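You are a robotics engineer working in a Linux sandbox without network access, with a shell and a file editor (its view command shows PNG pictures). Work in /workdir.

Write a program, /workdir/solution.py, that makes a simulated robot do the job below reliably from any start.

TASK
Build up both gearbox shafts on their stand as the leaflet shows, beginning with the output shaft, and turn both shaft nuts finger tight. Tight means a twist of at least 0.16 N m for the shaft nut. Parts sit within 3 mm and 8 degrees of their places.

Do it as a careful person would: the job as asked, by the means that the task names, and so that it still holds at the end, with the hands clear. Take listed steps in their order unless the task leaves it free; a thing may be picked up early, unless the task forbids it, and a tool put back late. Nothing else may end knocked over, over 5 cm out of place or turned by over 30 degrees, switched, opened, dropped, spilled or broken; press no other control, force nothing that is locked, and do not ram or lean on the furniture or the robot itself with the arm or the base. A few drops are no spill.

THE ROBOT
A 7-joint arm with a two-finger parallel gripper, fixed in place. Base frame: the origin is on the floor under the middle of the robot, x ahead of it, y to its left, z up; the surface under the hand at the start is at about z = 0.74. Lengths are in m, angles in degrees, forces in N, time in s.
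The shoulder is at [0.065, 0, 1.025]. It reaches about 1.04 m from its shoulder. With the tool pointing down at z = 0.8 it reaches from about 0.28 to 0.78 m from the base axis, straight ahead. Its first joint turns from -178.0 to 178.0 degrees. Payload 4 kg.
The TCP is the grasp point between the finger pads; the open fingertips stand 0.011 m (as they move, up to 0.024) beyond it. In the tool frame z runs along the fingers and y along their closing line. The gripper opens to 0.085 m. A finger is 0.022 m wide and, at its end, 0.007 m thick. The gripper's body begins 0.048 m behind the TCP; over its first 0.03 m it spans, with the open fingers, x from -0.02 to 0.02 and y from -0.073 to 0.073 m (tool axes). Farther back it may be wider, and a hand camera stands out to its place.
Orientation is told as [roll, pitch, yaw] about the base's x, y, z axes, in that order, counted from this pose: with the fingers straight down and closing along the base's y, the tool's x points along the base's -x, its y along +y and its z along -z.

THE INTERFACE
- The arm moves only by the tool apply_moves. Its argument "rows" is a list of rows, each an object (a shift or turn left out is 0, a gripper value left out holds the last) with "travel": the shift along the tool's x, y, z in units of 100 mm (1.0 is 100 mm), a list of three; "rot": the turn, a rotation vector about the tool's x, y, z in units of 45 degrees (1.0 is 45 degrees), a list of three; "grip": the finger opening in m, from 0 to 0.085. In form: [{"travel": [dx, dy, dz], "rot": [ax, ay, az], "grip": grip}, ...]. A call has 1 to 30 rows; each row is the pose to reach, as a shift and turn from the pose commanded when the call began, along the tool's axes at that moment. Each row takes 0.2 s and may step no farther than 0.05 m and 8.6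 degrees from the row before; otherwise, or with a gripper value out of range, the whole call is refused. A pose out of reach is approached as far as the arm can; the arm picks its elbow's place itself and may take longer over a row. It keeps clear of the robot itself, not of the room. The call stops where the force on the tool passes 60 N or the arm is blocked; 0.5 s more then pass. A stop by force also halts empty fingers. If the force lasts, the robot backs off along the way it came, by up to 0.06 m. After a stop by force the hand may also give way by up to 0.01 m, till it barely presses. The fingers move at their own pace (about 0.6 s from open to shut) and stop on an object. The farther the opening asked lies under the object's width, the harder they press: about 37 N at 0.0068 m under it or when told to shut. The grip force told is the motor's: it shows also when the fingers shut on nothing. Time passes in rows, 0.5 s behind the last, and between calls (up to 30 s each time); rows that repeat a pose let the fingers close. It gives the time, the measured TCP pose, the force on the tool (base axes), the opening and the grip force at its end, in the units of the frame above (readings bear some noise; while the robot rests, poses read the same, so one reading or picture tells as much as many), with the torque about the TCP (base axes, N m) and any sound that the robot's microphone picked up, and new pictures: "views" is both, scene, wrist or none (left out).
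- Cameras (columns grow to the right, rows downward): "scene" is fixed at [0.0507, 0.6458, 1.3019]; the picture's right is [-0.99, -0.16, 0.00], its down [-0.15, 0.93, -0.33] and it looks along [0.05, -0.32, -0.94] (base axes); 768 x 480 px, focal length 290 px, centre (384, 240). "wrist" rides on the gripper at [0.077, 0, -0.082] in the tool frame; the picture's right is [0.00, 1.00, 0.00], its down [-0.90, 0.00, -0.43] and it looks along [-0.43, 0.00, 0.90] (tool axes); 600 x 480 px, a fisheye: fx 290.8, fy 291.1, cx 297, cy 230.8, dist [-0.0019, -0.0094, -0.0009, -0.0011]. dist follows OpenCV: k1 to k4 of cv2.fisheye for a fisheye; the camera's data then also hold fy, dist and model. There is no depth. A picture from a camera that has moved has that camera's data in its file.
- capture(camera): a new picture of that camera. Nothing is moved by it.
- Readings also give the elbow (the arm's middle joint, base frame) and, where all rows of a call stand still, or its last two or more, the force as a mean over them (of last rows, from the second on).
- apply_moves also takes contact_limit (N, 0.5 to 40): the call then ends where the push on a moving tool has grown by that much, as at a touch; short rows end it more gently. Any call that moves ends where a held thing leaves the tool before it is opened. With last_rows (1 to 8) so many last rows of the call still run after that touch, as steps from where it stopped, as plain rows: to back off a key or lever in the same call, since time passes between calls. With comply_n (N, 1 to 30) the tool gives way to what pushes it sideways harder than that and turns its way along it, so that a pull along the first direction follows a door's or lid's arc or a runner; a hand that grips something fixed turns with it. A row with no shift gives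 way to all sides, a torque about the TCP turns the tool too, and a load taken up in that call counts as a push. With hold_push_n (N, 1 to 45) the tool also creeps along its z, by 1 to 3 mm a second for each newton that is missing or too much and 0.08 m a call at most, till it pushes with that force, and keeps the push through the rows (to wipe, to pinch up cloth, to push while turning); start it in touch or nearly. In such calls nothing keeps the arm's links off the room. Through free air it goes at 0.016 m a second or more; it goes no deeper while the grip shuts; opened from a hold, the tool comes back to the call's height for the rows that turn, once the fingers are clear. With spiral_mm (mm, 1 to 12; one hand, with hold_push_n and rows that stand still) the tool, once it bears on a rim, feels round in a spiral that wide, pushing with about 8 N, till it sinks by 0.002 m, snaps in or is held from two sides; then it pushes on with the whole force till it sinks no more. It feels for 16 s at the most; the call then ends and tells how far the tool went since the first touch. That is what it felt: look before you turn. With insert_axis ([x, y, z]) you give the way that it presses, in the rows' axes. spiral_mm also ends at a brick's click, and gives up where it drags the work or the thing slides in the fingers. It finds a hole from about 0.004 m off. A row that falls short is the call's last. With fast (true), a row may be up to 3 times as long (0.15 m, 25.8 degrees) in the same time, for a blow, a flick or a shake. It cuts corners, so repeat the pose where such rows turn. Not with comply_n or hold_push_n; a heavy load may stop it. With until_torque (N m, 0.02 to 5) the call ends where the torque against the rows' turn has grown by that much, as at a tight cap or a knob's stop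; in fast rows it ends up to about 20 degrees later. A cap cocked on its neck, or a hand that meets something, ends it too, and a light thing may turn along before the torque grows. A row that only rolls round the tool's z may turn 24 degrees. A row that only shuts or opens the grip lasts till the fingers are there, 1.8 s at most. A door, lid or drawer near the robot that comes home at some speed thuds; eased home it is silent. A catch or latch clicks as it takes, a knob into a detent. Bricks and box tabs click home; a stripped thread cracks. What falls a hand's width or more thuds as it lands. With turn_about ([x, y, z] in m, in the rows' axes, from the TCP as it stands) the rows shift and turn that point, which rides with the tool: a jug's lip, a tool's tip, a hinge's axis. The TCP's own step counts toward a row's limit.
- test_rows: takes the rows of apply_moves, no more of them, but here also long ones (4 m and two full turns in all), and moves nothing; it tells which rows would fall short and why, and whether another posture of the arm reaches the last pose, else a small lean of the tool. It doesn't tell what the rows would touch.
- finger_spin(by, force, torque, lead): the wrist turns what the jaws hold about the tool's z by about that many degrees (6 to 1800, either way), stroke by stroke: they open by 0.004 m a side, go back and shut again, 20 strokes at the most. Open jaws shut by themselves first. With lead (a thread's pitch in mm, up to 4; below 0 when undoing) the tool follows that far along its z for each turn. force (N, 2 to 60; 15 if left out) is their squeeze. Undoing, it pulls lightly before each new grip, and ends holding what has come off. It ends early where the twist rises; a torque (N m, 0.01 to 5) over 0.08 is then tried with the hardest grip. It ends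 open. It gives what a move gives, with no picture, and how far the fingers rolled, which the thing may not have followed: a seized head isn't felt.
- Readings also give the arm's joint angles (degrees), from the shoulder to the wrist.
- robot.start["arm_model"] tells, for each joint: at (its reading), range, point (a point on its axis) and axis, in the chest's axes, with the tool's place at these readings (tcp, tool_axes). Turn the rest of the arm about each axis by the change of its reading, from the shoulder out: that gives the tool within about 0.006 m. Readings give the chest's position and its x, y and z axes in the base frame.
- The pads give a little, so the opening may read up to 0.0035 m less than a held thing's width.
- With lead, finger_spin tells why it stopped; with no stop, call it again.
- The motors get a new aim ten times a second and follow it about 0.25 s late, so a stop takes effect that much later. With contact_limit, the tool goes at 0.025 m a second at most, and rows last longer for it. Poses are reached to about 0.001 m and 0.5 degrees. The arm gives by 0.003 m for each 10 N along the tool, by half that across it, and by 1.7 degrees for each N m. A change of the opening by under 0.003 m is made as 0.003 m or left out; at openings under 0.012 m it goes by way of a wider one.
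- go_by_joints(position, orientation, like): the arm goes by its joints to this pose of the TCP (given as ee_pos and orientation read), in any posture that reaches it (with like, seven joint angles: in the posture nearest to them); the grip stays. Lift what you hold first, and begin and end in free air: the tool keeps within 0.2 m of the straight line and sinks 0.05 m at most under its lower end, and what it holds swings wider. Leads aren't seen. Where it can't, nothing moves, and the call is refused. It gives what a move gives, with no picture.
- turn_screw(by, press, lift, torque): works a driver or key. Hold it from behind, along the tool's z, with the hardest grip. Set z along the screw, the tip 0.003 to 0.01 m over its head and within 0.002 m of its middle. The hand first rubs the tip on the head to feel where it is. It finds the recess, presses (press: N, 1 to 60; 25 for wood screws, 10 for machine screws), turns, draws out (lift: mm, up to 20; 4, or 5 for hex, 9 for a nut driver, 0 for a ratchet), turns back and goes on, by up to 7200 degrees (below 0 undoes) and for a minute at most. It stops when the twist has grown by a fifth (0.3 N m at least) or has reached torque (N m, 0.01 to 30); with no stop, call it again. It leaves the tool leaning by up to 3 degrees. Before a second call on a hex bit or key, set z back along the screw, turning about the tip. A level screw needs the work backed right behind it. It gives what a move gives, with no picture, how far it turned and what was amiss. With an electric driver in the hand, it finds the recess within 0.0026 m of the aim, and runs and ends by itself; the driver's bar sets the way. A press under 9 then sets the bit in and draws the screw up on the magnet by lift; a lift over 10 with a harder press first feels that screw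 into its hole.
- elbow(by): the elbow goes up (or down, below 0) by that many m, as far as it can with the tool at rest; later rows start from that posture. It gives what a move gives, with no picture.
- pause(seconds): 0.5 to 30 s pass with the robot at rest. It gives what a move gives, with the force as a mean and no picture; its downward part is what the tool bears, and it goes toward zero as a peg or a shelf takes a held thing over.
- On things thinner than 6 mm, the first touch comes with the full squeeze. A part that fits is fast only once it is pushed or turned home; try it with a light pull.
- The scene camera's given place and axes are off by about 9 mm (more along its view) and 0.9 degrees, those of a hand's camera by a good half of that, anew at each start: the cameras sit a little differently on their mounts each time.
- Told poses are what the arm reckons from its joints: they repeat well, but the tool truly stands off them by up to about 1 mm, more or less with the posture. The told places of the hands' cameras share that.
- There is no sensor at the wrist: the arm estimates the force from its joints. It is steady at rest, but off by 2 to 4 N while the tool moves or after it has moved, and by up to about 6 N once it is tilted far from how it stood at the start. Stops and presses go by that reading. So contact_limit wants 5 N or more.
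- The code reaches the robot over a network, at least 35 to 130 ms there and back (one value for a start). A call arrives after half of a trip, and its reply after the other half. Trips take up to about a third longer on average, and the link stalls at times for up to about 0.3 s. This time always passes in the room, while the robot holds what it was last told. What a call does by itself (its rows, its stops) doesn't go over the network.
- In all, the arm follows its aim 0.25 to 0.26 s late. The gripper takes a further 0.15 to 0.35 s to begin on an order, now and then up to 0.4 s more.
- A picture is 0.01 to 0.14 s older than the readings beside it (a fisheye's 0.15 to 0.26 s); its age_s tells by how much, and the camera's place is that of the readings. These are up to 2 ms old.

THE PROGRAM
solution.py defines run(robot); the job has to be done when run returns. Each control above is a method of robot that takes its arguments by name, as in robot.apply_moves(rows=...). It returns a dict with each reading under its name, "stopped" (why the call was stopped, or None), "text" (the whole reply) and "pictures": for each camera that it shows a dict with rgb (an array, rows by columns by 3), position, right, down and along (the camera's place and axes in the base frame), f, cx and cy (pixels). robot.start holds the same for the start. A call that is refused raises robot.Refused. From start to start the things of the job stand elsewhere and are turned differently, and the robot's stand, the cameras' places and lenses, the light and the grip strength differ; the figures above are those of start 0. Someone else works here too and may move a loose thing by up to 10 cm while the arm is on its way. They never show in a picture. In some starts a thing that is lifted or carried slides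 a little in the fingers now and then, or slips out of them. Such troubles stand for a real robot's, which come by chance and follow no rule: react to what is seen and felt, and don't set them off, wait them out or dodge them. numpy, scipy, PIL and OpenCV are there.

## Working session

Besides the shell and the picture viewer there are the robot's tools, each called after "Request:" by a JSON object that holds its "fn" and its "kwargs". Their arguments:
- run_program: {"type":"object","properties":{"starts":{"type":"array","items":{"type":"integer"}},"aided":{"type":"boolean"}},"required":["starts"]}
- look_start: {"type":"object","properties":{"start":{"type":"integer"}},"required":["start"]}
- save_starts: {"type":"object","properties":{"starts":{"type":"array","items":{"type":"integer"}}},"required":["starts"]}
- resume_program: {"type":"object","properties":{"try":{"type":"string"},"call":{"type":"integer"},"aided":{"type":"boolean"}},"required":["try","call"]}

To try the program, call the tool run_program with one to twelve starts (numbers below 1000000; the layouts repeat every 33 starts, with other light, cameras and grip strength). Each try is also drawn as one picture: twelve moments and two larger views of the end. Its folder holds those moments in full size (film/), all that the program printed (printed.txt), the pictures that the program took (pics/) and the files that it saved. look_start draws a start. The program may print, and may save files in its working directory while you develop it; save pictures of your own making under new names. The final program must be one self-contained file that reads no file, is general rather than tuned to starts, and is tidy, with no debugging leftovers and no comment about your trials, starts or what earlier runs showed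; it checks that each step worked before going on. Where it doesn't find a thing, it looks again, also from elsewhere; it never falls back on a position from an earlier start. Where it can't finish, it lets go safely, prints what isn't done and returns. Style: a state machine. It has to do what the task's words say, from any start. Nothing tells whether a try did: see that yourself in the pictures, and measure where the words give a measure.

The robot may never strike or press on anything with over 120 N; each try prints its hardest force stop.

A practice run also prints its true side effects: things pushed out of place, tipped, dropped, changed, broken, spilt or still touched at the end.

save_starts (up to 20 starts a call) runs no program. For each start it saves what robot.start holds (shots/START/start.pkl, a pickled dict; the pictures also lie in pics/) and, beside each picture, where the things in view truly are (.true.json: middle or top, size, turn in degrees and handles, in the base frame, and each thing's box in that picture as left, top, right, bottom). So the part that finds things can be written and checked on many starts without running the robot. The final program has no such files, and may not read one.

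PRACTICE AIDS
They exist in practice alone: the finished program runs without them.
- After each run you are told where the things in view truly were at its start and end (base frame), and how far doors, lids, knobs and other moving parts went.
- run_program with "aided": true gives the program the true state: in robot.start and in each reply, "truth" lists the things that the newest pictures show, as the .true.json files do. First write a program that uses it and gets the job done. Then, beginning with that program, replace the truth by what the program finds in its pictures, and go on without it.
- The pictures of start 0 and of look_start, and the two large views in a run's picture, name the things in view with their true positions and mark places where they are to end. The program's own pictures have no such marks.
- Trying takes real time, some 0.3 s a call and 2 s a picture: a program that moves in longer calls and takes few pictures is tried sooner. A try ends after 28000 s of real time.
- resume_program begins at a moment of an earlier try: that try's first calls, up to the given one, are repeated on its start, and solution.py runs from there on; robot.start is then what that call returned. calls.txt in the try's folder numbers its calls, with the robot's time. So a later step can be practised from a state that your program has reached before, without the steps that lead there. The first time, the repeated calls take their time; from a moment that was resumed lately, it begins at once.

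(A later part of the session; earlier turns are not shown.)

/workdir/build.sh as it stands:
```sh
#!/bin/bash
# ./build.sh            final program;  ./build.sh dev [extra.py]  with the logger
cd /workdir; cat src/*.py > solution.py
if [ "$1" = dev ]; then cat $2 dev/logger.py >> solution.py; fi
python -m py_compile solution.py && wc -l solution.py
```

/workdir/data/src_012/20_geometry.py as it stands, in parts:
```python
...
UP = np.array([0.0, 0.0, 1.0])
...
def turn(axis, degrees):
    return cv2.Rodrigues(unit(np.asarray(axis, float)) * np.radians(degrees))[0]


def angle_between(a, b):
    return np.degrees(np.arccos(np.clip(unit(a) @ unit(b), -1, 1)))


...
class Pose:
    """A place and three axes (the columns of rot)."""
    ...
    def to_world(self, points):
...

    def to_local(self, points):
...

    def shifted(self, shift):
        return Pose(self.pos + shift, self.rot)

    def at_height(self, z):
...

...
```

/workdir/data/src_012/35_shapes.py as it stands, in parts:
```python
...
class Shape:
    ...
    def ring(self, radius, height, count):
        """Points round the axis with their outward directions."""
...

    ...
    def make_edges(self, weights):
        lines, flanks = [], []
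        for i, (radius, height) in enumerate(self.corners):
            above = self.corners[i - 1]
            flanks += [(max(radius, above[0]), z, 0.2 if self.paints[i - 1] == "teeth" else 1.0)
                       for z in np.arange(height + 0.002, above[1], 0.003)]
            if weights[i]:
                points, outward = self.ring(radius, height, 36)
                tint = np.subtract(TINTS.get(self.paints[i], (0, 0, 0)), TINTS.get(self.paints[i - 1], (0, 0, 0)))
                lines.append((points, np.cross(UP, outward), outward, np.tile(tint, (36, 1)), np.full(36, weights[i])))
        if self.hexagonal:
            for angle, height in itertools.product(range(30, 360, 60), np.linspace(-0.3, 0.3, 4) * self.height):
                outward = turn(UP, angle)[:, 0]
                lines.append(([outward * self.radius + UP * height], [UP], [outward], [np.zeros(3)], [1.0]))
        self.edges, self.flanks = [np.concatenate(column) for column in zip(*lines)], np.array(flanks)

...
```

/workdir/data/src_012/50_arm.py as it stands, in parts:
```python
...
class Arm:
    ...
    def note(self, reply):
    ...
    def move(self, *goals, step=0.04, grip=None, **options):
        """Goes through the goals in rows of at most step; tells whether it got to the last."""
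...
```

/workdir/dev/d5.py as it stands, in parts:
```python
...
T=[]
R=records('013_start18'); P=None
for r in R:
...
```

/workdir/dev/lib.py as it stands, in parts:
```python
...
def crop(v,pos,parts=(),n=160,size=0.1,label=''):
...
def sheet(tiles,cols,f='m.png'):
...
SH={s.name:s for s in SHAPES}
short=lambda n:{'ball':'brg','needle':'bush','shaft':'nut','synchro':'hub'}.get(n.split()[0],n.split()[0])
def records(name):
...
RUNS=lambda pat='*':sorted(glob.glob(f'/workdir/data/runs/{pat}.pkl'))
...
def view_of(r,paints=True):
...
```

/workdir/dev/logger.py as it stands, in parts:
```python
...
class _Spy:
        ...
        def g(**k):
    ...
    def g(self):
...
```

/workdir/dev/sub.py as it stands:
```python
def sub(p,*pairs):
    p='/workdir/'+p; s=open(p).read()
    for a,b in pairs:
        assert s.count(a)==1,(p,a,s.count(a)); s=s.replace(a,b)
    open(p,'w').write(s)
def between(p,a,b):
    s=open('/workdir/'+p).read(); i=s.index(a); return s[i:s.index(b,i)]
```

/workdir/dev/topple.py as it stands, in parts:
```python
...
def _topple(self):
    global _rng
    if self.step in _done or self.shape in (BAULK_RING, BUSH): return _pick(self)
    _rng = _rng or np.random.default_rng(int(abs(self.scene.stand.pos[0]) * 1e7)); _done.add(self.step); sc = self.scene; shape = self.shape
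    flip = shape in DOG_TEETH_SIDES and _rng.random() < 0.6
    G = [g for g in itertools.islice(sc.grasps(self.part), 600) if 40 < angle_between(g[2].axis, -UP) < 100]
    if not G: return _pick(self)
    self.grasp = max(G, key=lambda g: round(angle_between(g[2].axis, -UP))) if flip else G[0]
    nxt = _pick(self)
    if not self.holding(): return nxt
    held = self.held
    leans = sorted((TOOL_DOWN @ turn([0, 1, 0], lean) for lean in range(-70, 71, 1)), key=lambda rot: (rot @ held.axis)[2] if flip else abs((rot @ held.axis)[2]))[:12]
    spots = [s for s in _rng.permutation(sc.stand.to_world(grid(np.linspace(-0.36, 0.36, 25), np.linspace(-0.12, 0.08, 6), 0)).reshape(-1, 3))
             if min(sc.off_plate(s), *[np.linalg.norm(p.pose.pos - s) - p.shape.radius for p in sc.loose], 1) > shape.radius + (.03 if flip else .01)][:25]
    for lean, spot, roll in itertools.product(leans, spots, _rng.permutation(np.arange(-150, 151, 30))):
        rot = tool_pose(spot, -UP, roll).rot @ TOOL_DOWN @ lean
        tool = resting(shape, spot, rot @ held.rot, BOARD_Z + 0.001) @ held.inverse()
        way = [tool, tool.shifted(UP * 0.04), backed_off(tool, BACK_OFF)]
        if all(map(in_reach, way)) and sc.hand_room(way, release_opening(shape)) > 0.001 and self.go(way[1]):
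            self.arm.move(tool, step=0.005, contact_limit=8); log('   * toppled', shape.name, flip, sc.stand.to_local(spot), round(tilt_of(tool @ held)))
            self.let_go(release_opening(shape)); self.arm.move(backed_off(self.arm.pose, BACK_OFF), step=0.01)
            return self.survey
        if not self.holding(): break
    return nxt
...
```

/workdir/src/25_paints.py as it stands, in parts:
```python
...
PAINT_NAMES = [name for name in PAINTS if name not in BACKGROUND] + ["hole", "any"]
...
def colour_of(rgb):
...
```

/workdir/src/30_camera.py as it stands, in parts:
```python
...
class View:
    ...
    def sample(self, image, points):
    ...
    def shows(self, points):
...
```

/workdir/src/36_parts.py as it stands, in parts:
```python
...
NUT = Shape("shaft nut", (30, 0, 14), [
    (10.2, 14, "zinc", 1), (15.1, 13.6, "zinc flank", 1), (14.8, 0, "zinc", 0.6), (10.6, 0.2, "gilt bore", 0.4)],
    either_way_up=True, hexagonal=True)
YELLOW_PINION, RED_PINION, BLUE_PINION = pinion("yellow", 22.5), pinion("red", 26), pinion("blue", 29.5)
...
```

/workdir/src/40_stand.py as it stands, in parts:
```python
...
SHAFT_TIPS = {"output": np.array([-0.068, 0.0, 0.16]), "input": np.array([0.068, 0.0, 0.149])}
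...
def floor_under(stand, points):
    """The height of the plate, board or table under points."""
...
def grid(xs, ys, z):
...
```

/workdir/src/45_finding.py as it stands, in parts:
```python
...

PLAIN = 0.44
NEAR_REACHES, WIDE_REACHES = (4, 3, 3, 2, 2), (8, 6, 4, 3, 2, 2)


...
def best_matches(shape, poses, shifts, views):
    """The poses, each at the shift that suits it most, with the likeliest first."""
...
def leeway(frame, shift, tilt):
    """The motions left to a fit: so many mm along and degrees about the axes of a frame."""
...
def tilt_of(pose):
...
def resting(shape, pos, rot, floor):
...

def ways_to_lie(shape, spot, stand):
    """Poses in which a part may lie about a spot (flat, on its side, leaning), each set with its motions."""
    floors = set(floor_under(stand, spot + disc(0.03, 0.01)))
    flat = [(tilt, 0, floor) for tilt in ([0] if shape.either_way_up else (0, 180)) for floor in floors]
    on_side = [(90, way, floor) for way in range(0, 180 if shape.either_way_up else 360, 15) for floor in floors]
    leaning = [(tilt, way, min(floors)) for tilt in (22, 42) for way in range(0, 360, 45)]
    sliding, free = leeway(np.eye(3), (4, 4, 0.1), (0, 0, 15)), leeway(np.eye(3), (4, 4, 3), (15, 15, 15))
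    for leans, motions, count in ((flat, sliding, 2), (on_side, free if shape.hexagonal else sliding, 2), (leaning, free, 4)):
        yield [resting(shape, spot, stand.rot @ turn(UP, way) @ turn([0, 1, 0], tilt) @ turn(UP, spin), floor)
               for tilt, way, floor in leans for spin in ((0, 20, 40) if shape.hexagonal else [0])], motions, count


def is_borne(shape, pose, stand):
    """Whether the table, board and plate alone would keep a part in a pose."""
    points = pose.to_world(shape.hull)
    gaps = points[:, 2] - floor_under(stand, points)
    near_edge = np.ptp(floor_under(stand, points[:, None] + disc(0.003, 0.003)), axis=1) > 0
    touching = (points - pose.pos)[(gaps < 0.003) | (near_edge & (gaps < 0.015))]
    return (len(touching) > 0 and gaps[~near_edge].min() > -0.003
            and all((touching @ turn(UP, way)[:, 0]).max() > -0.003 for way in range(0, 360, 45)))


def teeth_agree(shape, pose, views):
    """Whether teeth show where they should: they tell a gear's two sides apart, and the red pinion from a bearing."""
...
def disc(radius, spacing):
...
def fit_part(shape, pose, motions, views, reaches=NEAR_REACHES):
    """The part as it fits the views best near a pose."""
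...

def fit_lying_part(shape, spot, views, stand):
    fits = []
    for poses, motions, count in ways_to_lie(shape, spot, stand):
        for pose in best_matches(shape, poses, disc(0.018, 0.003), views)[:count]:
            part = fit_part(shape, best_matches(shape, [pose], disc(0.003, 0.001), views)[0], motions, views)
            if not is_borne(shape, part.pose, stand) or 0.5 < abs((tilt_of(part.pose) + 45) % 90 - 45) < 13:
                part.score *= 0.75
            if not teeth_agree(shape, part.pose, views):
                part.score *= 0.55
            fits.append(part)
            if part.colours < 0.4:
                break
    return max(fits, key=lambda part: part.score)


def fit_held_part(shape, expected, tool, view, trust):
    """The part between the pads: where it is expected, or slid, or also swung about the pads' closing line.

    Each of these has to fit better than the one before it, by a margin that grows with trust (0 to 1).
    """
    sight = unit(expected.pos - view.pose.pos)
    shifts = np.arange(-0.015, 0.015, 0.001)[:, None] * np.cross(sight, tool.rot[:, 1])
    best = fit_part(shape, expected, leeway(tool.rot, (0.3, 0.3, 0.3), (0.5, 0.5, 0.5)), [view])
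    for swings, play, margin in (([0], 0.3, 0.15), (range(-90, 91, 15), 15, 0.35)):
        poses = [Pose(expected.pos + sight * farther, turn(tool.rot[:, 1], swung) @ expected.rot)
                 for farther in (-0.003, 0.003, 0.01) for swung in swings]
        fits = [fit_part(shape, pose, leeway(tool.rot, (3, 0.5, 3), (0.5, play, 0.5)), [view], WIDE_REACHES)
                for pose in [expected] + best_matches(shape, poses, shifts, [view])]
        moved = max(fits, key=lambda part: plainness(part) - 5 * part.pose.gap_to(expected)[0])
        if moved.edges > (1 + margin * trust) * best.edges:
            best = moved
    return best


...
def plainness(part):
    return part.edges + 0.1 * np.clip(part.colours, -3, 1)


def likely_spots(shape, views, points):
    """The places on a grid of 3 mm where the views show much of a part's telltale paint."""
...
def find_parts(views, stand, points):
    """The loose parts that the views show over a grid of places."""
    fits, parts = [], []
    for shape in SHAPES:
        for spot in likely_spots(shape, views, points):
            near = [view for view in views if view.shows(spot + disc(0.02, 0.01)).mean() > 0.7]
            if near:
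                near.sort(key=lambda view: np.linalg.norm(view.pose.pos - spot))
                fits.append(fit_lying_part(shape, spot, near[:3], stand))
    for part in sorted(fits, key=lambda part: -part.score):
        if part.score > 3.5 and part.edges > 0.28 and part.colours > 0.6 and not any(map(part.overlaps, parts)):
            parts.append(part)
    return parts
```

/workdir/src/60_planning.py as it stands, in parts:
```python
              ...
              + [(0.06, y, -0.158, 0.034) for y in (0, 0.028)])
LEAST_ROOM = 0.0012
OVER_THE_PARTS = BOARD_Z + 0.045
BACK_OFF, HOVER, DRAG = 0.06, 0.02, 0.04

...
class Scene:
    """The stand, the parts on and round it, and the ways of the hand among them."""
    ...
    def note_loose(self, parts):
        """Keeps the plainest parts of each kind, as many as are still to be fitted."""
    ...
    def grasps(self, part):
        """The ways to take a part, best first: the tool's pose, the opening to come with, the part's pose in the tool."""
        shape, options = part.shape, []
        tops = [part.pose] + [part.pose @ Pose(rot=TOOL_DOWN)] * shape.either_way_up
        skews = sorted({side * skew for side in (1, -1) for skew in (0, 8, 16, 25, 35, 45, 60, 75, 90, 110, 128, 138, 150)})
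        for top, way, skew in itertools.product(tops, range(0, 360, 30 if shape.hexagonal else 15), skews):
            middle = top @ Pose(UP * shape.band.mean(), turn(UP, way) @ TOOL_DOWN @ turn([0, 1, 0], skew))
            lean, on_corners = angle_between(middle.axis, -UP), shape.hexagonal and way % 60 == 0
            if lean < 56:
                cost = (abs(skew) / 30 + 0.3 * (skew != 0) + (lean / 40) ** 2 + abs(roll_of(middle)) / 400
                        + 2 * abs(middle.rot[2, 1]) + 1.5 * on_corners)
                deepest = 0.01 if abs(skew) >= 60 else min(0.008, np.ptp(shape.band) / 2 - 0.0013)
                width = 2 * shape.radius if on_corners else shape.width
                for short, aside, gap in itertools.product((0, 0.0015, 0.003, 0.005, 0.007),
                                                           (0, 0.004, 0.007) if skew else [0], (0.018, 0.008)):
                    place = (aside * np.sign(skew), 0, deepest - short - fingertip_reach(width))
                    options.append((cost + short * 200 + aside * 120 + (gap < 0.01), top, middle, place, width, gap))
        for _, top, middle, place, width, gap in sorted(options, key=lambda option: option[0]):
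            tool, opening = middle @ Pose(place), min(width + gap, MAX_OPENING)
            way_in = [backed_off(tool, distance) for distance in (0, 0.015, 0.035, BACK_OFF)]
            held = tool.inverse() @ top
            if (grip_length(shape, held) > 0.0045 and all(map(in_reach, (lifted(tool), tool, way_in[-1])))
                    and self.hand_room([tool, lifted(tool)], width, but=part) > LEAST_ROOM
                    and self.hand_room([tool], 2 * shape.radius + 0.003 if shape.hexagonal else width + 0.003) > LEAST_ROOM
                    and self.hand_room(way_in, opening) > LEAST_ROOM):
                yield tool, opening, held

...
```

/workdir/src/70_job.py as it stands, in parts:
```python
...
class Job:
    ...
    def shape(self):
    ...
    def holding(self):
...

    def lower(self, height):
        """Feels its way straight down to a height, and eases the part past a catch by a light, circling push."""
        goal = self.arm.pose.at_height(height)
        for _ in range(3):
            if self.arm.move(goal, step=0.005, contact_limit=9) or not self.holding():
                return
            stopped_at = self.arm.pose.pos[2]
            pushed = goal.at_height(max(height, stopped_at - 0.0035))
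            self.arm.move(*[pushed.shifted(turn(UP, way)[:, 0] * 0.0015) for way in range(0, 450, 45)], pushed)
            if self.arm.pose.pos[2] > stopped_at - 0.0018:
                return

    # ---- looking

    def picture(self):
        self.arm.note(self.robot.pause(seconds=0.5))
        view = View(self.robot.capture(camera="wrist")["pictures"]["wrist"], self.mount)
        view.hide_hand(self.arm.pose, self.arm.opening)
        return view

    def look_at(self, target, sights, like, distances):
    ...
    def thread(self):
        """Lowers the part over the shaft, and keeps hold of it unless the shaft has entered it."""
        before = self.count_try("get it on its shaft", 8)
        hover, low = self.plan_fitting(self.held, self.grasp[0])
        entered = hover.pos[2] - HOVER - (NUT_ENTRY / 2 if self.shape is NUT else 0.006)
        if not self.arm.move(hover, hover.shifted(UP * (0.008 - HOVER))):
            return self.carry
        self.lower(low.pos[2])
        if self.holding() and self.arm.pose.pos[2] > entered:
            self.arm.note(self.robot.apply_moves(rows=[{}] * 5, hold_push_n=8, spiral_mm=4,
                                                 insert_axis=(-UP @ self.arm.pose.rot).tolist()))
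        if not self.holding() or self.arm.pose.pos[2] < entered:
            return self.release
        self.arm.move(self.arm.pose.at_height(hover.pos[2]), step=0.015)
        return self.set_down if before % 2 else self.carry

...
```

```bash
cd /workdir && python - <<'E'
exec(open('dev/sub.py').read())
sub('src/35_shapes.py',('''                lines.append((points, np.cross(UP, outward), outward, np.tile(tint, (36, 1)), np.full(36, weights[i])))''',
'''                tints = np.tile(tint * np.sign(radius - above[0]), (36, 1))
                lines.append((points, np.cross(UP, outward), outward, tints, np.full(36, weights[i])))'''))
f='src/45_finding.py'
sub(f,(between(f,'def fit_lying_part','def fit_held_part'),'''def fit_lying_part(shape, spot, views, stand):
    """The part as it lies about a spot; more ways to lie are tried while its colours fit but its edges don't."""
    fits = []
    for poses, motions, count in ways_to_lie(shape, spot, stand):
        for tried, pose in enumerate(best_matches(shape, poses, disc(0.021, 0.003), views)[:3 * count], 1):
            part = fit_part(shape, best_matches(shape, [pose], disc(0.003, 0.001), views)[0], motions, views)
            if not is_borne(shape, part.pose, stand) or 0.5 < abs((tilt_of(part.pose) + 45) % 90 - 45) < 13:
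                part.score *= 0.75
            if not teeth_agree(shape, part.pose, views):
                part.score *= 0.55
            fits.append(part)
            best = max(fits, key=lambda fit: fit.score)
            if part.colours < 0.4 or tried >= count and (best.edges > 0.48 or part.colours < 1.8):
                break
    return best


'''))
E
python dev/e5.py all; python dev/c1.py '012*' | tail -25 | cut -c1-170 | grep -v "nut .*true -1"; cat dev/a5.py
```

```text
013_18 surv yellow 90 spot 3 err 1.0 tilt 90 s6.9 e0.29 c1.90 OK
013_20 surv orange 162 spot 9 err 1.9 tilt 27 s41.2 e0.48 c2.40 [('orange', 18, 29.5)]
013_20 insp orange 162 spot 6 err 1.9 tilt 18 s29.1 e0.50 c2.64 [('orange', 32, 33.9)]
015_26 surv spacer 90 spot 0 err 0.4 tilt 90 s10.0 e0.59 c2.49 OK
015_26 insp spacer 90 spot 3 err 0.5 tilt 90 s9.2 e0.51 c2.79 OK
015_26 surv blue 90 spot 3 err 1.0 tilt 90 s21.2 e0.41 c2.61 OK
015_26 insp blue 90 spot 15 err 1.2 tilt 90 s17.6 e0.52 c2.53 OK
015_27 surv brg 90 spot 4 err 1.4 tilt 90 s11.9 e0.41 c2.19 OK
015_28 surv brg 90 spot 7 err 0.4 tilt 90 s14.1 e0.41 c2.29 OK
015_28 surv orange 180 spot 3 err 0.3 tilt 180 s57.1 e0.60 c2.51 OK
015_28 insp orange 180 spot 3 err 0.5 tilt 180 s58.9 e0.58 c2.48 OK
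015_28 insp orange 180 spot 3 err 0.4 tilt 180 s58.1 e0.58 c2.46 OK
015_28 insp orange 180 spot 4 err 0.3 tilt 180 s58.8 e0.58 c2.49 OK
015_28 insp orange 90 spot 7 err 0.5 tilt 90 s21.8 e0.43 c2.63 OK
015_28 surv brg 90 spot 99 err 0.9 tilt 90 s11.3 e0.39 c2.22 []
015_28 surv brg 90 spot 7 err 0.8 tilt 90 s10.4 e0.33 c2.45 OK
015_29 surv hub 90 spot 3 err 1.1 tilt 90 s11.7 e0.44 c2.07 OK
015_29 insp hub 90 spot 9 err 1.6 tilt 90 s11.8 e0.43 c2.08 OK
015_29 insp hub 90 spot 9 err 1.6 tilt 90 s11.3 e0.41 c2.16 OK
015_29 insp hub 90 spot 7 err 1.1 tilt 90 s12.3 e0.45 c1.74 OK
015_29 surv brg 90 spot 9 err 1.2 tilt 90 s7.5 e0.28 c2.09 []
015_29 insp brg 90 spot 3 err 1.1 tilt 90 s6.7 e0.34 c1.82 OK
012_8 14 spacer tilt 27 true 29 off [ 0.1 -0.3  0.8] vs run 12 e0.58 c2.42 s14.6
baulk   24 min [ 0.58  1.23 17.39  0.09] med [ 0.63  1.35 21.04  0.1 ]
blue    12 min [ 0.59  1.41 20.52  0.09] med [ 0.63  2.56 43.51  0.11]
brg     48 min [ 0.55  1.58 15.62  0.1 ] med [ 0.62  2.47 33.4   0.12]
bush    24 min [ 0.47  1.9  13.07  0.08] med [ 0.56  2.38 15.51  0.09]
green   12 min [ 0.54  1.73 48.95  0.13] med [ 0.57  2.49 68.51  0.15]
hub     12 min [ 0.62  2.14 36.3   0.09] med [ 0.69  2.83 52.56  0.1 ]
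nut     24 min [0.59 1.75 9.79 0.12] med [ 0.67  2.65 14.64  0.14]
orange  12 min [ 0.61  1.57 39.75  0.12] med [ 0.67  2.04 55.3   0.15]
red     12 min [ 0.63  1.82 25.01  0.09] med [ 0.66  2.51 34.8   0.1 ]
spacer  24 min [ 0.46  2.01 11.54  0.08] med [ 0.58  2.43 14.62  0.11]
yellow  12 min [ 0.58  1.55 15.97  0.09] med [ 0.61  2.15 21.52  0.11]
exec(open('/workdir/dev/lib.py').read())
out={}
def one(s):
    st,V=load(s); sc=Scene(st)
    P=find_parts(V,st,st.to_world(grid(np.arange(-.55,.55,.003),np.arange(-.26,.26,.003),.013))); sc.note_loose(P); T=truth(s,st)
    bad=[(n,ti) for n,p,ti in T if not any(c.shape.name==n and c.pose.gap_to(p)[0]<.004 and abs(tilt_of(c.pose)-ti)<7 for c in sc.loose)]
    print(s,len(P),len(sc.loose),bad)
    return (st.pos,st.rot,[(c.shape.name,c.pose.pos,c.pose.rot) for c in sc.loose])
from multiprocessing import Pool
cv2.setNumThreads(1)
out=dict(zip(SURVEYS,Pool(2).map(one,SURVEYS)))
pickle.dump(out,open('/workdir/data/found.pkl','wb'))
```

```bash
cd /workdir && python - <<'E'
exec(open('dev/sub.py').read())
f='src/45_finding.py'
sub(f,(between(f,'def ways_to_lie','def is_borne'),'''def ways_to_lie(shape, spot, stand):
    """Poses in which a part may lie about a spot, set by set, with their motions and how many are worth a fit."""
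    floors = set(floor_under(stand, spot + disc(0.03, 0.01)))
    sliding, free = leeway(np.eye(3), (4, 4, 0.1), (0, 0, 15)), leeway(np.eye(3), (4, 4, 3), (15, 15, 15))
    flat = [0], [0], floors, sliding, 2
    on_side = [90], range(0, 180, 15), floors, free if shape.hexagonal else sliding, 1
    leaning = (22, 42), range(0, 360, 45), [min(floors)], free, 4
    for over, (*leans, motions, count) in itertools.product([0] if shape.either_way_up else (0, 180), (flat, leaning, on_side)):
        yield [resting(shape, spot, stand.rot @ turn(UP, way) @ turn([0, 1, 0], over + tilt) @ turn(UP, spin), floor)
               for tilt, way, floor, spin in itertools.product(*leans, (0, 20, 40) if shape.hexagonal else [0])], motions, count


'''))
E
cat > dev/e7.py <<'E'
# whole-survey benchmark: false finds and misses against the truth
exec(open('/workdir/dev/lib.py').read())
from multiprocessing import Pool
cv2.setNumThreads(1)
def one(f):
    R=records(f); groups=[]; out=[]; n=0; t0=time.process_time()
    for r in R:
        if r['state'] in('survey','find_stand'):
            key=(r['state'],r['step'],str(r['loose']))
            if groups and groups[-1][0]==key and (len(groups[-1][1])<6 or r['state']!='survey'): groups[-1][1].append(r)
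            else: groups.append((key,[r]))
    steps=set()
    for key,G in groups:
        if len(G)<6 or key[:2] in steps or key[0]=='survey' and key[1]%int(os.environ.get('EVERY',1)): continue
        steps.add(key[:2]); G=G[-8:]; n+=1
        T=list({(t['name'],tuple(t['centre'])):t for r in G for t in r['truth'] if t['name'] in SH and .74<t['centre'][2]<.8 and min(np.hypot(*(r['stand'].to_local(t['centre'])-p)[:2]) for p in SHAFT_TIPS.values())>.02}.values())
        st=G[0]['stand']; sc=Scene(st,key[1]); P=find_parts([view_of(r) for r in G],st,st.to_world(grid(np.arange(-.55,.55,.003),np.arange(-.26,.26,.003),.013))); sc.note_loose(P)
        same=lambda p,t:p.shape.name==t['name'] and np.linalg.norm(p.pose.pos-t['centre'])<.006
        for t in T:
            if not any(same(p,t) for p in sc.loose): out.append('%s %d MISS %s %s tilt %d'%(R[0]['run'],key[1],short(t['name']),st.to_local(t['centre']).round(3),t['tilt']))
        for p in P:
            if not any(same(p,t) for t in T) and (p.shape is not NUT or p not in sc.loose): out.append('%s %d %s %s %s tilt %.0f s%.1f e%.2f c%.2f'%(R[0]['run'],key[1],'FALSE' if p in sc.loose else 'extra',short(p.shape.name),st.to_local(p.pose.pos).round(3),tilt_of(p.pose),p.score,p.edges,p.colours))
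    return out,n,time.process_time()-t0
with Pool(2) as p: O=p.map(one,sum((RUNS(a) for a in sys.argv[1:]),[]),1)
L=sum((o[0] for o in O),[]); print('\n'.join(L[:int(os.environ.get('N',40))])); print(len(L),'lines',sum(o[1] for o in O),'surveys',sum(o[2] for o in O)/sum(o[1] for o in O),'s each')
E
python dev/e5.py; EVERY=4 timeout 570 python dev/e7.py '012*' '013*' '015*'
```

```text
015_28 surv brg 90 spot 99 err 0.9 tilt 90 s11.3 e0.39 c2.22 []
015_29 surv brg 90 spot 9 err 1.2 tilt 90 s7.5 e0.28 c2.09 []
012_3 0 MISS yellow [ 0.427 -0.176  0.006] tilt 28
013_15 0 FALSE green [-0.186 -0.043  0.018] tilt 0 s71.5 e0.60 c2.46
013_15 0 FALSE hub [-0.122 -0.156  0.012] tilt 0 s50.9 e0.71 c2.63
013_15 0 FALSE red [ 0.188 -0.076  0.009] tilt 0 s32.5 e0.57 c2.64
013_15 0 FALSE brg [-0.398 -0.128  0.008] tilt 0 s31.6 e0.56 c2.69
013_15 0 FALSE brg [-0.261  0.208 -0.004] tilt 0 s30.9 e0.61 c2.34
013_15 0 FALSE orange [-0.438  0.071  0.012] tilt 23 s30.6 e0.56 c1.69
013_15 0 FALSE blue [0.157 0.136 0.008] tilt 22 s28.6 e0.50 c2.11
013_15 0 FALSE baulk [-0.429 -0.03   0.002] tilt 20 s26.2 e0.69 c1.96
013_15 0 FALSE brg [-0.267 -0.198  0.005] tilt 23 s23.2 e0.50 c2.58
013_15 0 FALSE baulk [-0.291 -0.113  0.004] tilt 0 s23.0 e0.71 c1.41
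013_15 0 FALSE brg [-0.024 -0.202  0.004] tilt 19 s22.8 e0.52 c2.35
013_15 0 FALSE bush [-0.213  0.129  0.018] tilt 0 s19.6 e0.66 c2.49
013_15 0 FALSE spacer [0.231 0.145 0.003] tilt 24 s17.6 e0.62 c2.72
013_15 0 FALSE bush [-0.385 -0.209  0.006] tilt 0 s15.9 e0.61 c2.04
013_15 0 FALSE yellow [ 0.161 -0.185  0.009] tilt 0 s14.1 e0.48 c1.79
013_15 0 FALSE spacer [0.36  0.144 0.003] tilt 20 s11.4 e0.53 c2.10
013_15 4 FALSE hub [-0.092 -0.09   0.012] tilt 0 s49.6 e0.67 c2.78
013_15 4 FALSE red [ 0.188 -0.076  0.009] tilt 0 s32.3 e0.56 c2.62
013_15 4 FALSE brg [-0.398 -0.127  0.008] tilt 0 s30.9 e0.56 c2.65
013_15 4 FALSE brg [-0.261  0.208 -0.004] tilt 0 s30.9 e0.62 c2.32
013_15 4 FALSE orange [-0.438  0.071  0.011] tilt 23 s30.4 e0.56 c1.68
013_15 4 FALSE blue [0.157 0.136 0.008] tilt 22 s28.2 e0.50 c2.10
013_15 4 FALSE baulk [-0.429 -0.03   0.002] tilt 20 s26.8 e0.69 c2.01
013_15 4 FALSE brg [-0.267 -0.198  0.005] tilt 23 s23.3 e0.51 c2.55
013_15 4 FALSE spacer [0.231 0.145 0.002] tilt 23 s17.3 e0.62 c2.66
013_15 4 FALSE bush [-0.385 -0.209  0.006] tilt 0 s16.7 e0.61 c2.15
013_15 4 FALSE yellow [ 0.161 -0.185  0.009] tilt 0 s13.7 e0.47 c1.76
013_15 4 FALSE spacer [0.36  0.144 0.003] tilt 19 s11.8 e0.53 c2.18
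013_15 8 FALSE red [ 0.188 -0.076  0.009] tilt 0 s32.6 e0.57 c2.62
013_15 8 FALSE brg [-0.261  0.208 -0.004] tilt 0 s31.4 e0.62 c2.35
013_15 8 FALSE brg [-0.398 -0.127  0.008] tilt 0 s31.1 e0.55 c2.68
013_15 8 FALSE blue [0.156 0.136 0.008] tilt 22 s26.7 e0.50 c1.97
013_15 8 FALSE spacer [0.231 0.145 0.002] tilt 23 s16.9 e0.62 c2.61
013_15 8 FALSE yellow [ 0.161 -0.185  0.01 ] tilt 0 s13.7 e0.48 c1.75
013_15 8 FALSE spacer [0.36  0.144 0.003] tilt 24 s12.9 e0.62 c2.04
013_18 0 MISS yellow [ 0.435 -0.14   0.004] tilt 20
013_18 4 MISS yellow [ 0.436 -0.14   0.004] tilt 20
013_18 8 MISS yellow [ 0.436 -0.14   0.004] tilt 20
015_28 0 extra spacer [-0.03   0.139  0.005] tilt 90 s5.5 e0.36 c2.18
41 lines 66 surveys 11.919120227454544 s each
```

```bash
cd /workdir && grep -h "missing" data/runs/012_start3.log data/runs/013_start18.log | head -4; cat > dev/e8.py <<'E'
exec(open('/workdir/dev/lib.py').read())
T=[]
for run,l in (('012_start3',[0.427,-0.176,0.006]),('013_start18',[0.435,-0.14,0.004])):
    R=records(run); st=R[1]['stand']; V=[view_of(r) for r in R[1:9]]; P=st.to_world(l); sh=YELLOW_PINION
    pts=st.to_world(grid(l[0]+np.arange(-.09,.09,.003),l[1]+np.arange(-.09,.09,.003),.013))
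    S=likely_spots(sh,V,pts); print([(s-P).round(3) for s in S])
    near=sorted([v for v in V if v.shows(P+disc(.02,.01)).mean()>.7],key=lambda v:np.linalg.norm(v.pose.pos-P))[:3]
    p=fit_lying_part(sh,P,near,st); print(p.pose.pos-P,tilt_of(p.pose),p.score,p.edges,p.colours)
    for v in near[:2]:
        T.append(crop(v,P,n=200)); ring=p.pose.to_world(sh.ring(.0162,.009,24)[0]); print(np.median(colour_of(v.sample(v.rgb,ring)/v.white),0))
        w=copy.copy(v); w.rgb=np.repeat((v.odds[PAINT_NAMES.index('yellow')].astype(int)+128).astype(np.uint8)[...,None],3,2); T.append(crop(w,P,n=200))
sheet(T,4)
E
python dev/e8.py
```

```text
 0 find_stand ball b t44 j3 -22 missing 1 -> choose
11 survey     yellow t558 j3 -14 missing 0 -> choose
 0 find_stand ball b t40 j3 -21 missing 0 -> choose
 0 survey     ball b t97 j3 -32 missing 1 -> choose
[array([ 0.   , -0.006,  0.007])]
[-0.0003 -0.0009 -0.0006] 26.14511397998864 2.499449675732855 0.33454880360894296 0.5370542783158208
[0.5537 0.6016 0.1769]
[0.4662 0.4627 0.1148]
[array([ 0.002, -0.002,  0.009])]
[0.0003 0.0004 0.0001] 17.807781436318912 4.239963381412298 0.3631767876702655 0.8184786333842503
[0.5064 0.5943 0.131 ]
[0.4683 0.4805 0.0867]
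```

View /workdir/pics/m.png

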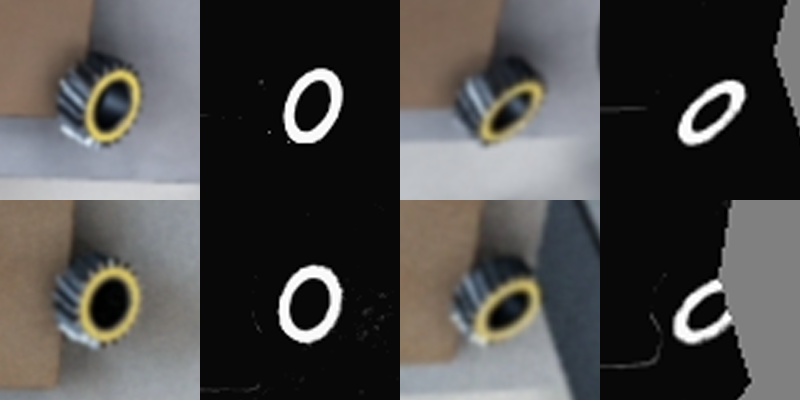

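```bash
cd /workdir && sed -i 's/if part.score > 3.5 and part.edges > 0.28 and part.colours > 0.6 and/if part.score > 2.3 and part.edges > 0.24 and part.colours > 0.45 and/' src/45_finding.py && sed -i "s/        steps.add(key\[:2\]); G=G\[-8:\]; n+=1/        if not any(r['truth'] for r in G): continue\n&/" dev/e7.py && EVERY=8 timeout 570 python dev/e7.py '012*' '013*' '015*'
```

```text
012_11 0 extra spacer [-0.246  0.169 -0.001] tilt 22 s4.2 e0.28 c1.50
012_11 0 extra spacer [-0.013  0.138  0.004] tilt 58 s3.5 e0.30 c1.60
012_11 0 extra spacer [0.073 0.268 0.003] tilt 50 s3.1 e0.57 c1.04
012_5 0 extra spacer [0.301 0.26  0.005] tilt 90 s3.4 e0.50 c1.04
013_14 16 extra spacer [0.272 0.269 0.001] tilt 27 s3.1 e0.33 c1.44
013_18 0 MISS yellow [ 0.435 -0.14   0.004] tilt 20
013_18 0 extra nut [ 0.442 -0.143 -0.002] tilt 24 s2.5 e0.41 c0.77
013_19 0 extra spacer [0.068 0.073 0.017] tilt 90 s2.6 e0.32 c1.37
013_19 8 extra spacer [0.224 0.265 0.005] tilt 41 s2.8 e0.41 c0.79
015_27 0 extra spacer [0.027 0.239 0.003] tilt 52 s2.8 e0.58 c0.94
015_28 0 extra spacer [-0.03   0.139  0.005] tilt 90 s5.5 e0.36 c2.18
015_28 8 MISS brg [-0.37   0.012  0.026] tilt 90
015_28 8 extra spacer [0.056 0.146 0.007] tilt 47 s4.6 e0.25 c1.88
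13 lines 50 surveys 12.7430624478 s each
```

```bash
cd /workdir && python - <<'E'
exec(open('dev/sub.py').read())
f='src/45_finding.py'
sub(f,('''        if part.score > 2.3 and part.edges > 0.24 and part.colours > 0.45 and not any(map(part.overlaps, parts)):
''','''        plain = part.score > LEAST_SCORES.get(part.shape.key_paint, 2.3) and part.edges > 0.26 and part.colours > 0.5
        if plain and not any(map(part.overlaps, parts)):
'''),('PLAIN = 0.44\n','PLAIN = 0.44\nLEAST_SCORES = {"black": 5.5, "brass": 3.5, "zinc": 3.5}  # shadows and the board can pass for these paints\n'))
sub('dev/topple.py',('''    G = [g for g in itertools.islice(sc.grasps(self.part), 600) if 40 < angle_between(g[2].axis, -UP) < 100]
''','''    global SKEWS
    keep = SKEWS; SKEWS = (52, 60, 75) if flip else (45, 52, 60, 75); G = list(itertools.islice(sc.grasps(self.part), 20))
    if not G: SKEWS = (35, 45); G = list(itertools.islice(sc.grasps(self.part), 20))
    SKEWS = keep
'''),("range(-70, 71, 1)","range(-80, 81, 2)"),("[:12]","[:20 if flip else 6]"))
f='src/60_planning.py'
sub(f,('''        skews = sorted({side * skew for side in (1, -1) for skew in (0, 8, 16, 25, 35, 45, 60, 75, 90, 110, 128, 138, 150)})
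''','''        skews = sorted({side * skew for side in (1, -1) for skew in SKEWS})
'''),('LEAST_ROOM = 0.0012\n','''LEAST_ROOM = 0.0012
SKEWS = (0, 8, 16, 25, 35, 45, 60, 75, 90, 110, 128, 138, 150)  # between a held part's axis and the fingers
'''))
E
./build.sh dev dev/topple.py; python dev/c3.py '012*' | tail -22 | cut -c1-150;  python dev/c2.py '012*' 0 | tail -14 | cut -c1-150
```

```text
1554 solution.py
 0 brg    dz  -0.4.. 0.7 tilt<0.4 e 0.56..0.62 c  1.88..2.28 | absent dz   0.0..  0.0 e<0.00 c<0.00
 1 bush   dz  -1.2.. 1.1 tilt<1.5 e 0.51..0.63 c  1.13..1.85 | absent dz  -2.2.. -0.9 e<0.36 c<-1.45
 2 green  dz  -0.3.. 0.8 tilt<0.6 e 0.45..0.55 c  1.87..2.32 | absent dz   0.4..114.0 e<0.18 c<3006754.06
 3 baulk  dz  -0.6.. 1.6 tilt<0.8 e 0.51..0.60 c  1.83..2.20 | absent dz  -0.1..  4.8 e<0.31 c<-1.59
 4 hub    dz  -0.2.. 0.8 tilt<0.4 e 0.58..0.69 c  2.27..2.62 | absent dz  49.8.. 72.5 e<0.25 c<0.22
 5 baulk  dz  -1.0.. 0.5 tilt<0.7 e 0.49..0.62 c  1.80..2.52 | absent dz  -0.8.. 63.1 e<0.31 c<-1.47
 6 bush   dz  -0.2.. 0.8 tilt<0.9 e 0.45..0.61 c  1.57..2.76 | absent dz  12.5.. 52.1 e<0.42 c<-1.28
 7 orange dz  -0.8.. 0.4 tilt<0.9 e 0.59..0.65 c  1.93..2.36 | absent dz  -0.5.. 42.1 e<0.17 c<-1.15
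 8 brg    dz  -0.1.. 0.7 tilt<0.4 e 0.54..0.60 c  1.30..2.06 | absent dz  -1.3.. 27.6 e<0.17 c<0.68
 9 nut    dz  -0.6.. 1.6 tilt<0.6 e 0.49..0.62 c  2.41..2.78 | absent dz  -2.6..  1.0 e<0.34 c<-2.29
10 brg    dz  -0.5.. 0.8 tilt<0.6 e 0.56..0.63 c  1.40..2.24 | absent dz   0.0..  0.0 e<0.00 c<0.00
11 yellow dz  -0.2.. 0.8 tilt<0.4 e 0.56..0.64 c  1.83..2.19 | absent dz   6.4.. 82.0 e<0.16 c<1.34
12 spacer dz   0.2.. 1.6 tilt<0.6 e 0.52..0.67 c  2.18..2.83 | absent dz  -1.5.. 39.6 e<0.30 c<0.97
13 red    dz  -0.2.. 0.7 tilt<0.4 e 0.61..0.68 c  2.29..2.89 | absent dz  47.6.. 78.0 e<0.16 c<1.32
14 spacer dz   0.2.. 1.5 tilt<0.4 e 0.45..0.64 c -0.06..0.61 | absent dz  -3.1.. -1.2 e<0.33 c<0.88
15 blue   dz  -0.1.. 0.6 tilt<0.5 e 0.58..0.65 c  1.96..2.77 | absent dz  13.8.. 43.4 e<0.11 c<0.16
16 brg    dz  -0.2.. 0.6 tilt<0.3 e 0.55..0.63 c  2.30..2.96 | absent dz  -1.3.. 19.0 e<0.15 c<0.51
17 nut    dz  -0.2.. 1.2 tilt<0.6 e 0.49..0.63 c  2.02..2.96 | absent dz  -2.5..  3.1 e<0.35 c<-1.87
012_5 14 spacer tilt 25 [-1.92  0.74  1.55  0.11  0.61  1.84]
012_7  8 brg    tilt 0 [-0.07  0.16  2.69 -0.1   0.6   1.9 ]
012_9  5 baulk  tilt 0 [-0.48 -0.01  4.64 -0.1   0.62  1.76]
baulk   20 med [-0.16  0.27 -0.13 -0.1   0.62  1.61] sd [0.31 0.22 0.24 0.22 0.03 0.07] min [0.56 1.51]
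blue    9 med [-0.01  0.27 -0.   -0.08  0.63  1.95] sd [0.21 0.18 0.17 0.17 0.02 0.31] min [0.59 1.59]
brg     35 med [ 0.    0.32 -0.1  -0.24  0.59  1.92] sd [0.38 0.36 0.28 0.17 0.03 0.14] min [0.53 1.3 ]
bush    14 med [-0.01  0.16 -0.17 -0.25  0.69  2.46] sd [0.35 0.28 0.42 0.13 0.07 0.08] min [0.61 2.07]
green   12 med [-0.03  0.28 -0.1  -0.16  0.56  2.08] sd [0.26 0.23 0.22 0.26 0.02 0.19] min [0.52 1.82]
hub     11 med [ 0.03  0.33  0.11 -0.12  0.67  1.91] sd [0.35 0.19 0.38 0.13 0.05 0.24] min [0.63 1.72]
nut     17 med [-0.16  0.15 -0.16 -0.15  0.58  2.42] sd [0.2  0.28 0.25 0.09 0.02 0.08] min [0.53 2.04]
orange  9 med [-0.22  0.31 -0.3  -0.04  0.62  1.62] sd [0.25 0.37 0.21 0.2  0.03 0.19] min [0.58 1.33]
red     10 med [-0.14  0.23 -0.15 -0.12  0.66  2.11] sd [0.49 0.47 0.48 0.28 0.05 0.3 ] min [0.61 1.81]
spacer  14 med [ 0.04  0.23 -0.02 -0.17  0.68  2.1 ] sd [0.29 0.36 0.26 0.08 0.03 0.1 ] min [0.59 1.99]
yellow  6 med [-0.14  0.19 -0.03  0.06  0.66  1.85] sd [0.37 0.24 0.21 0.09 0.02 0.13] min [0.61 1.76]
```

```bash
cd /workdir && sed -i 's/np.clip(part.colours, -3, 1)/np.clip(part.colours, -3, 0.4)/; s/^PLAIN = 0.44/PLAIN = 0.41/' src/45_finding.py && for f in 013_start14 013_start19 015_start29; do grep -B7 -m1 "4 check_seat synchr.*-> pick" data/runs/$f.log | cut -c1-190; echo; done; grep -h "thread apply_moves contact" data/runs/012*.log | wc -l; grep -h -A3 "thread apply_moves contact" data/runs/01[25]*.log | grep "^ *[0-9]* thread" | awk '{print $1,$3}' | sort -n | uniq -c | tr '\n' ';'
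```

```text
 4 inspect    synchr t480 j3 -42 [0.3662 0.4501 0.7636] tilt 0 s31.0 c1.96 e0.64 skew 0 lean 0 roll 34 grip 13.5 -> pick
 4 pick       synchr t488 j3 -48 dw -0.4 -> carry
 4 carry      synchr t491 j3 -48  -> aim
 4 aim        synchr t492 j3 -48 moved 0.5 0 fit [-0.3 -0.  -0.4] c1.42 e0.68 true [ 0.4 -0.3 -1.1] tilt 179 -> thread
   * thread apply_moves contact_limit t 495.7 z 0.9168 F [1.4, -0.2, -2.7] w 0.0596 stopped in row 8: changed by was asked; the commanded pose n {'stopped in row 8': "the force on the tool c
 4 thread     synchr t498 j3 -46  -> release
 4 release    synchr t502 j3 -46  -> check_seat
 4 check_seat synchr t504 j3 -43  off [ 0.  -0.  64.4] tilt 0 c2.20 e0.49 true [-0.1  0.7 68.4] 172 -> pick

 4 inspect    synchr t587 j3 -35 [0.5224 0.1508 0.7671] tilt 11 s25.9 c2.18 e0.58 skew 0 lean 11 roll -30 grip 13.5 -> pick
 4 pick       synchr t596 j3 -34 dw -0.4 -> carry
 4 carry      synchr t598 j3 -45  -> aim
 4 aim        synchr t599 j3 -45 moved 0.5 0 fit [ 0.1  0.4 -0.1] c1.95 e0.67 true [ 0.9 -0.4 -0.6] tilt 0 -> thread
   * thread apply_moves contact_limit t 602.1 z 0.9184 F [-0.7, -1.7, -0.9] w 0.0596 stopped in row 8: changed by was asked; the commanded pose n {'stopped in row 8': "the force on the tool 
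 4 thread     synchr t605 j3 -44  -> release
 4 release    synchr t609 j3 -44  -> check_seat
 4 check_seat synchr t611 j3 -41  off [ 0.1 -0.4 64.4] tilt 1 c2.24 e0.41 true [ 2.9  0.1 68.4] 11 -> pick

 4 aim        synchr t376 j3 -44 moved 4.5 0 fit [ 3.6  0.1 -2.7] c2.36 e0.48 true [-0.4 -0.5  0.9] tilt 0 -> carry
 4 carry      synchr t377 j3 -44  -> aim
 4 aim        synchr t378 j3 -44 moved 0.1 0 fit [-0.1 -0.  -0.1] c2.31 e0.50 true [-3.4  0.1  3.1] tilt 0 -> thread
   * thread apply_moves contact_limit t 381.5 z 0.9164 F [-4.2, -2.1, -0.2] w 0.0587 stopped in row 7: changed by was asked; the commanded pose n {'stopped in row 7': "the force on the tool 
   * thread apply_moves contact_limit t 385.7 z 0.9097 F [-2.9, -3.6, 0.6] w 0.0587 stopped in row 3: changed by was asked; the commanded pose n {'stopped in row 3': "the force on the tool c
 4 thread     synchr t389 j3 -42  -> release
 4 release    synchr t392 j3 -42  -> check_seat
 4 check_seat synchr t396 j3 -22  off [ 0.1  0.  76.2] tilt 1 c2.12 e0.40 true [-0.6  1.6 68.4] 11 -> pick

19
      2 0 ball;      1 2 green;      1 4 synchr;      2 6 needle;      2 7 orange;      4 9 shaft;      1 10 ball;      3 12 spacer;      3 14 spacer;      2 16 ball;      2 17 shaft;
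```

```bash
cd /workdir && python - <<'E'
exec(open('dev/sub.py').read())
f='src/70_job.py'
sub(f,(between(f,'    def lower(','    # ---- looking'),'''    def lower(self, height):
        """Feels its way straight down to a height; a light, circling push or else a spiral eases the part past a catch."""
        goal = self.arm.pose.at_height(height)
        for _ in range(3):
            if self.arm.move(goal, step=0.005, contact_limit=9) or not self.holding():
                return
            past = self.arm.pose.pos[2] - 0.0018
            pushed = goal.at_height(max(height, past - 0.0017))
            self.arm.move(*[pushed.shifted(turn(UP, way)[:, 0] * 0.0015) for way in range(0, 450, 45)], pushed)
            if self.holding() and self.arm.pose.pos[2] > max(past, height + 0.005):
                self.arm.note(self.robot.apply_moves(rows=[{}] * 5, hold_push_n=8, spiral_mm=4,
                                                     insert_axis=(-UP @ self.arm.pose.rot).tolist()))
                goal = Pose(self.arm.pose.pos, goal.rot).at_height(height)
            if not self.holding() or self.arm.pose.pos[2] > past:
                return

'''),(between(f,'        if self.holding() and self.arm.pose.pos[2] > entered:','        if not self.holding() or self.arm.pose.pos[2] < entered'),''))
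E
grep -h "hold_push" data/runs/01*.log | cut -c1-260 | head -12; ./build.sh dev dev/topple.py
```

```text
      apply_moves ['hold_push_n', 'spiral_mm', 'insert_axis'] t 744.3 z 0.8981 F [-2.0, -0.4, 2.4] w 0.0499 36.8 stopped in row 5: it sank and bears again, or is held from two sides; the commanded pose is now the measured one {'mean force': [-3.25, -0.49, 8.61
      apply_moves ['hold_push_n', 'spiral_mm', 'insert_axis'] t 580.8 z 0.827 F [-0.1, -1.0, 0.6] w 0.0519 37.9  {'mean force': [-1.38, -1.18, 5.3], "joints allow a turn about the tool's z of": [250.0, -240.0], 'the tool went since the first touch': [-0.0006, 
      apply_moves ['hold_push_n', 'spiral_mm', 'insert_axis'] t 528.1 z 0.855 F [-1.0, 3.8, 4.5] w 0.0519 32.9  {'mean force': [-1.29, 0.56, 6.84], "joints allow a turn about the tool's z of": [210.0, -220.0], 'the tool went since the first touch': [-0.0003, -
      apply_moves ['hold_push_n', 'spiral_mm', 'insert_axis'] t 668.1 z 0.9374 F [-0.1, 2.2, 10.1] w 0.0328 29.7  {'mean force': [-1.03, 0.87, 8.71], "joints allow a turn about the tool's z of": [230.0, -190.0], 'the tool went since the first touch': [0.0008, 
   * thread apply_moves hold_push_n,spiral_mm,insert_axis t 384.1 z 0.9467 F [-0.1, 2.2, 6.9] w 0.0308  {'the tool went since the first touch': [0.0001, -0.0006, -0.0001]} 
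   * thread apply_moves hold_push_n,spiral_mm,insert_axis t 409.4 z 0.9466 F [0.7, -0.4, 6.9] w 0.0308  {'the tool went since the first touch': [0.0008, -0.0014, 0.0]} 
   * thread apply_moves hold_push_n,spiral_mm,insert_axis t 457.6 z 0.9246 F [-0.2, -0.5, 2.3] w 0.0304 stopped in row 5: it sank and bears again, or is held from t {'the tool went since the first touch': [-0.0094, -0.0014, -0.0224], 'stopped in row 5': 'it sa
   * thread apply_moves hold_push_n,spiral_mm,insert_axis t 499.9 z 0.9439 F [1.4, -0.4, 0.0] w 0.0304 stopped in row 5: it sank and bears again, or is held from t {'the tool went since the first touch': [-0.0055, 0.001, -0.0177], 'stopped in row 5': 'it sank 
   * thread apply_moves hold_push_n,spiral_mm,insert_axis t 534.1 z 0.9265 F [-1.0, 0.1, -0.6] w 0.0304 stopped in row 5: it sank and bears again, or is held from t {'the tool went since the first touch': [-0.0076, -0.0013, -0.0194], 'stopped in row 5': 'it sa
   * thread apply_moves hold_push_n,spiral_mm,insert_axis t 570.6 z 0.9234 F [-0.4, -0.5, -1.1] w 0.0308 stopped in row 5: it sank and bears again, or is held from t {'the tool went since the first touch': [-0.0096, -0.0012, -0.0249], 'stopped in row 5': 'it s
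   * thread apply_moves hold_push_n,spiral_mm,insert_axis t 316.4 z 0.9455 F [-2.6, 2.2, 7.2] w 0.0308  {'the tool went since the first touch': [0.0031, 0.0023, -0.0006]} 
   * thread apply_moves hold_push_n,spiral_mm,insert_axis t 344.1 z 0.946 F [0.9, 2.9, 7.8] w 0.0308  {'the tool went since the first touch': [0.0009, -0.0017, -0.0001]} 
1555 solution.py
```

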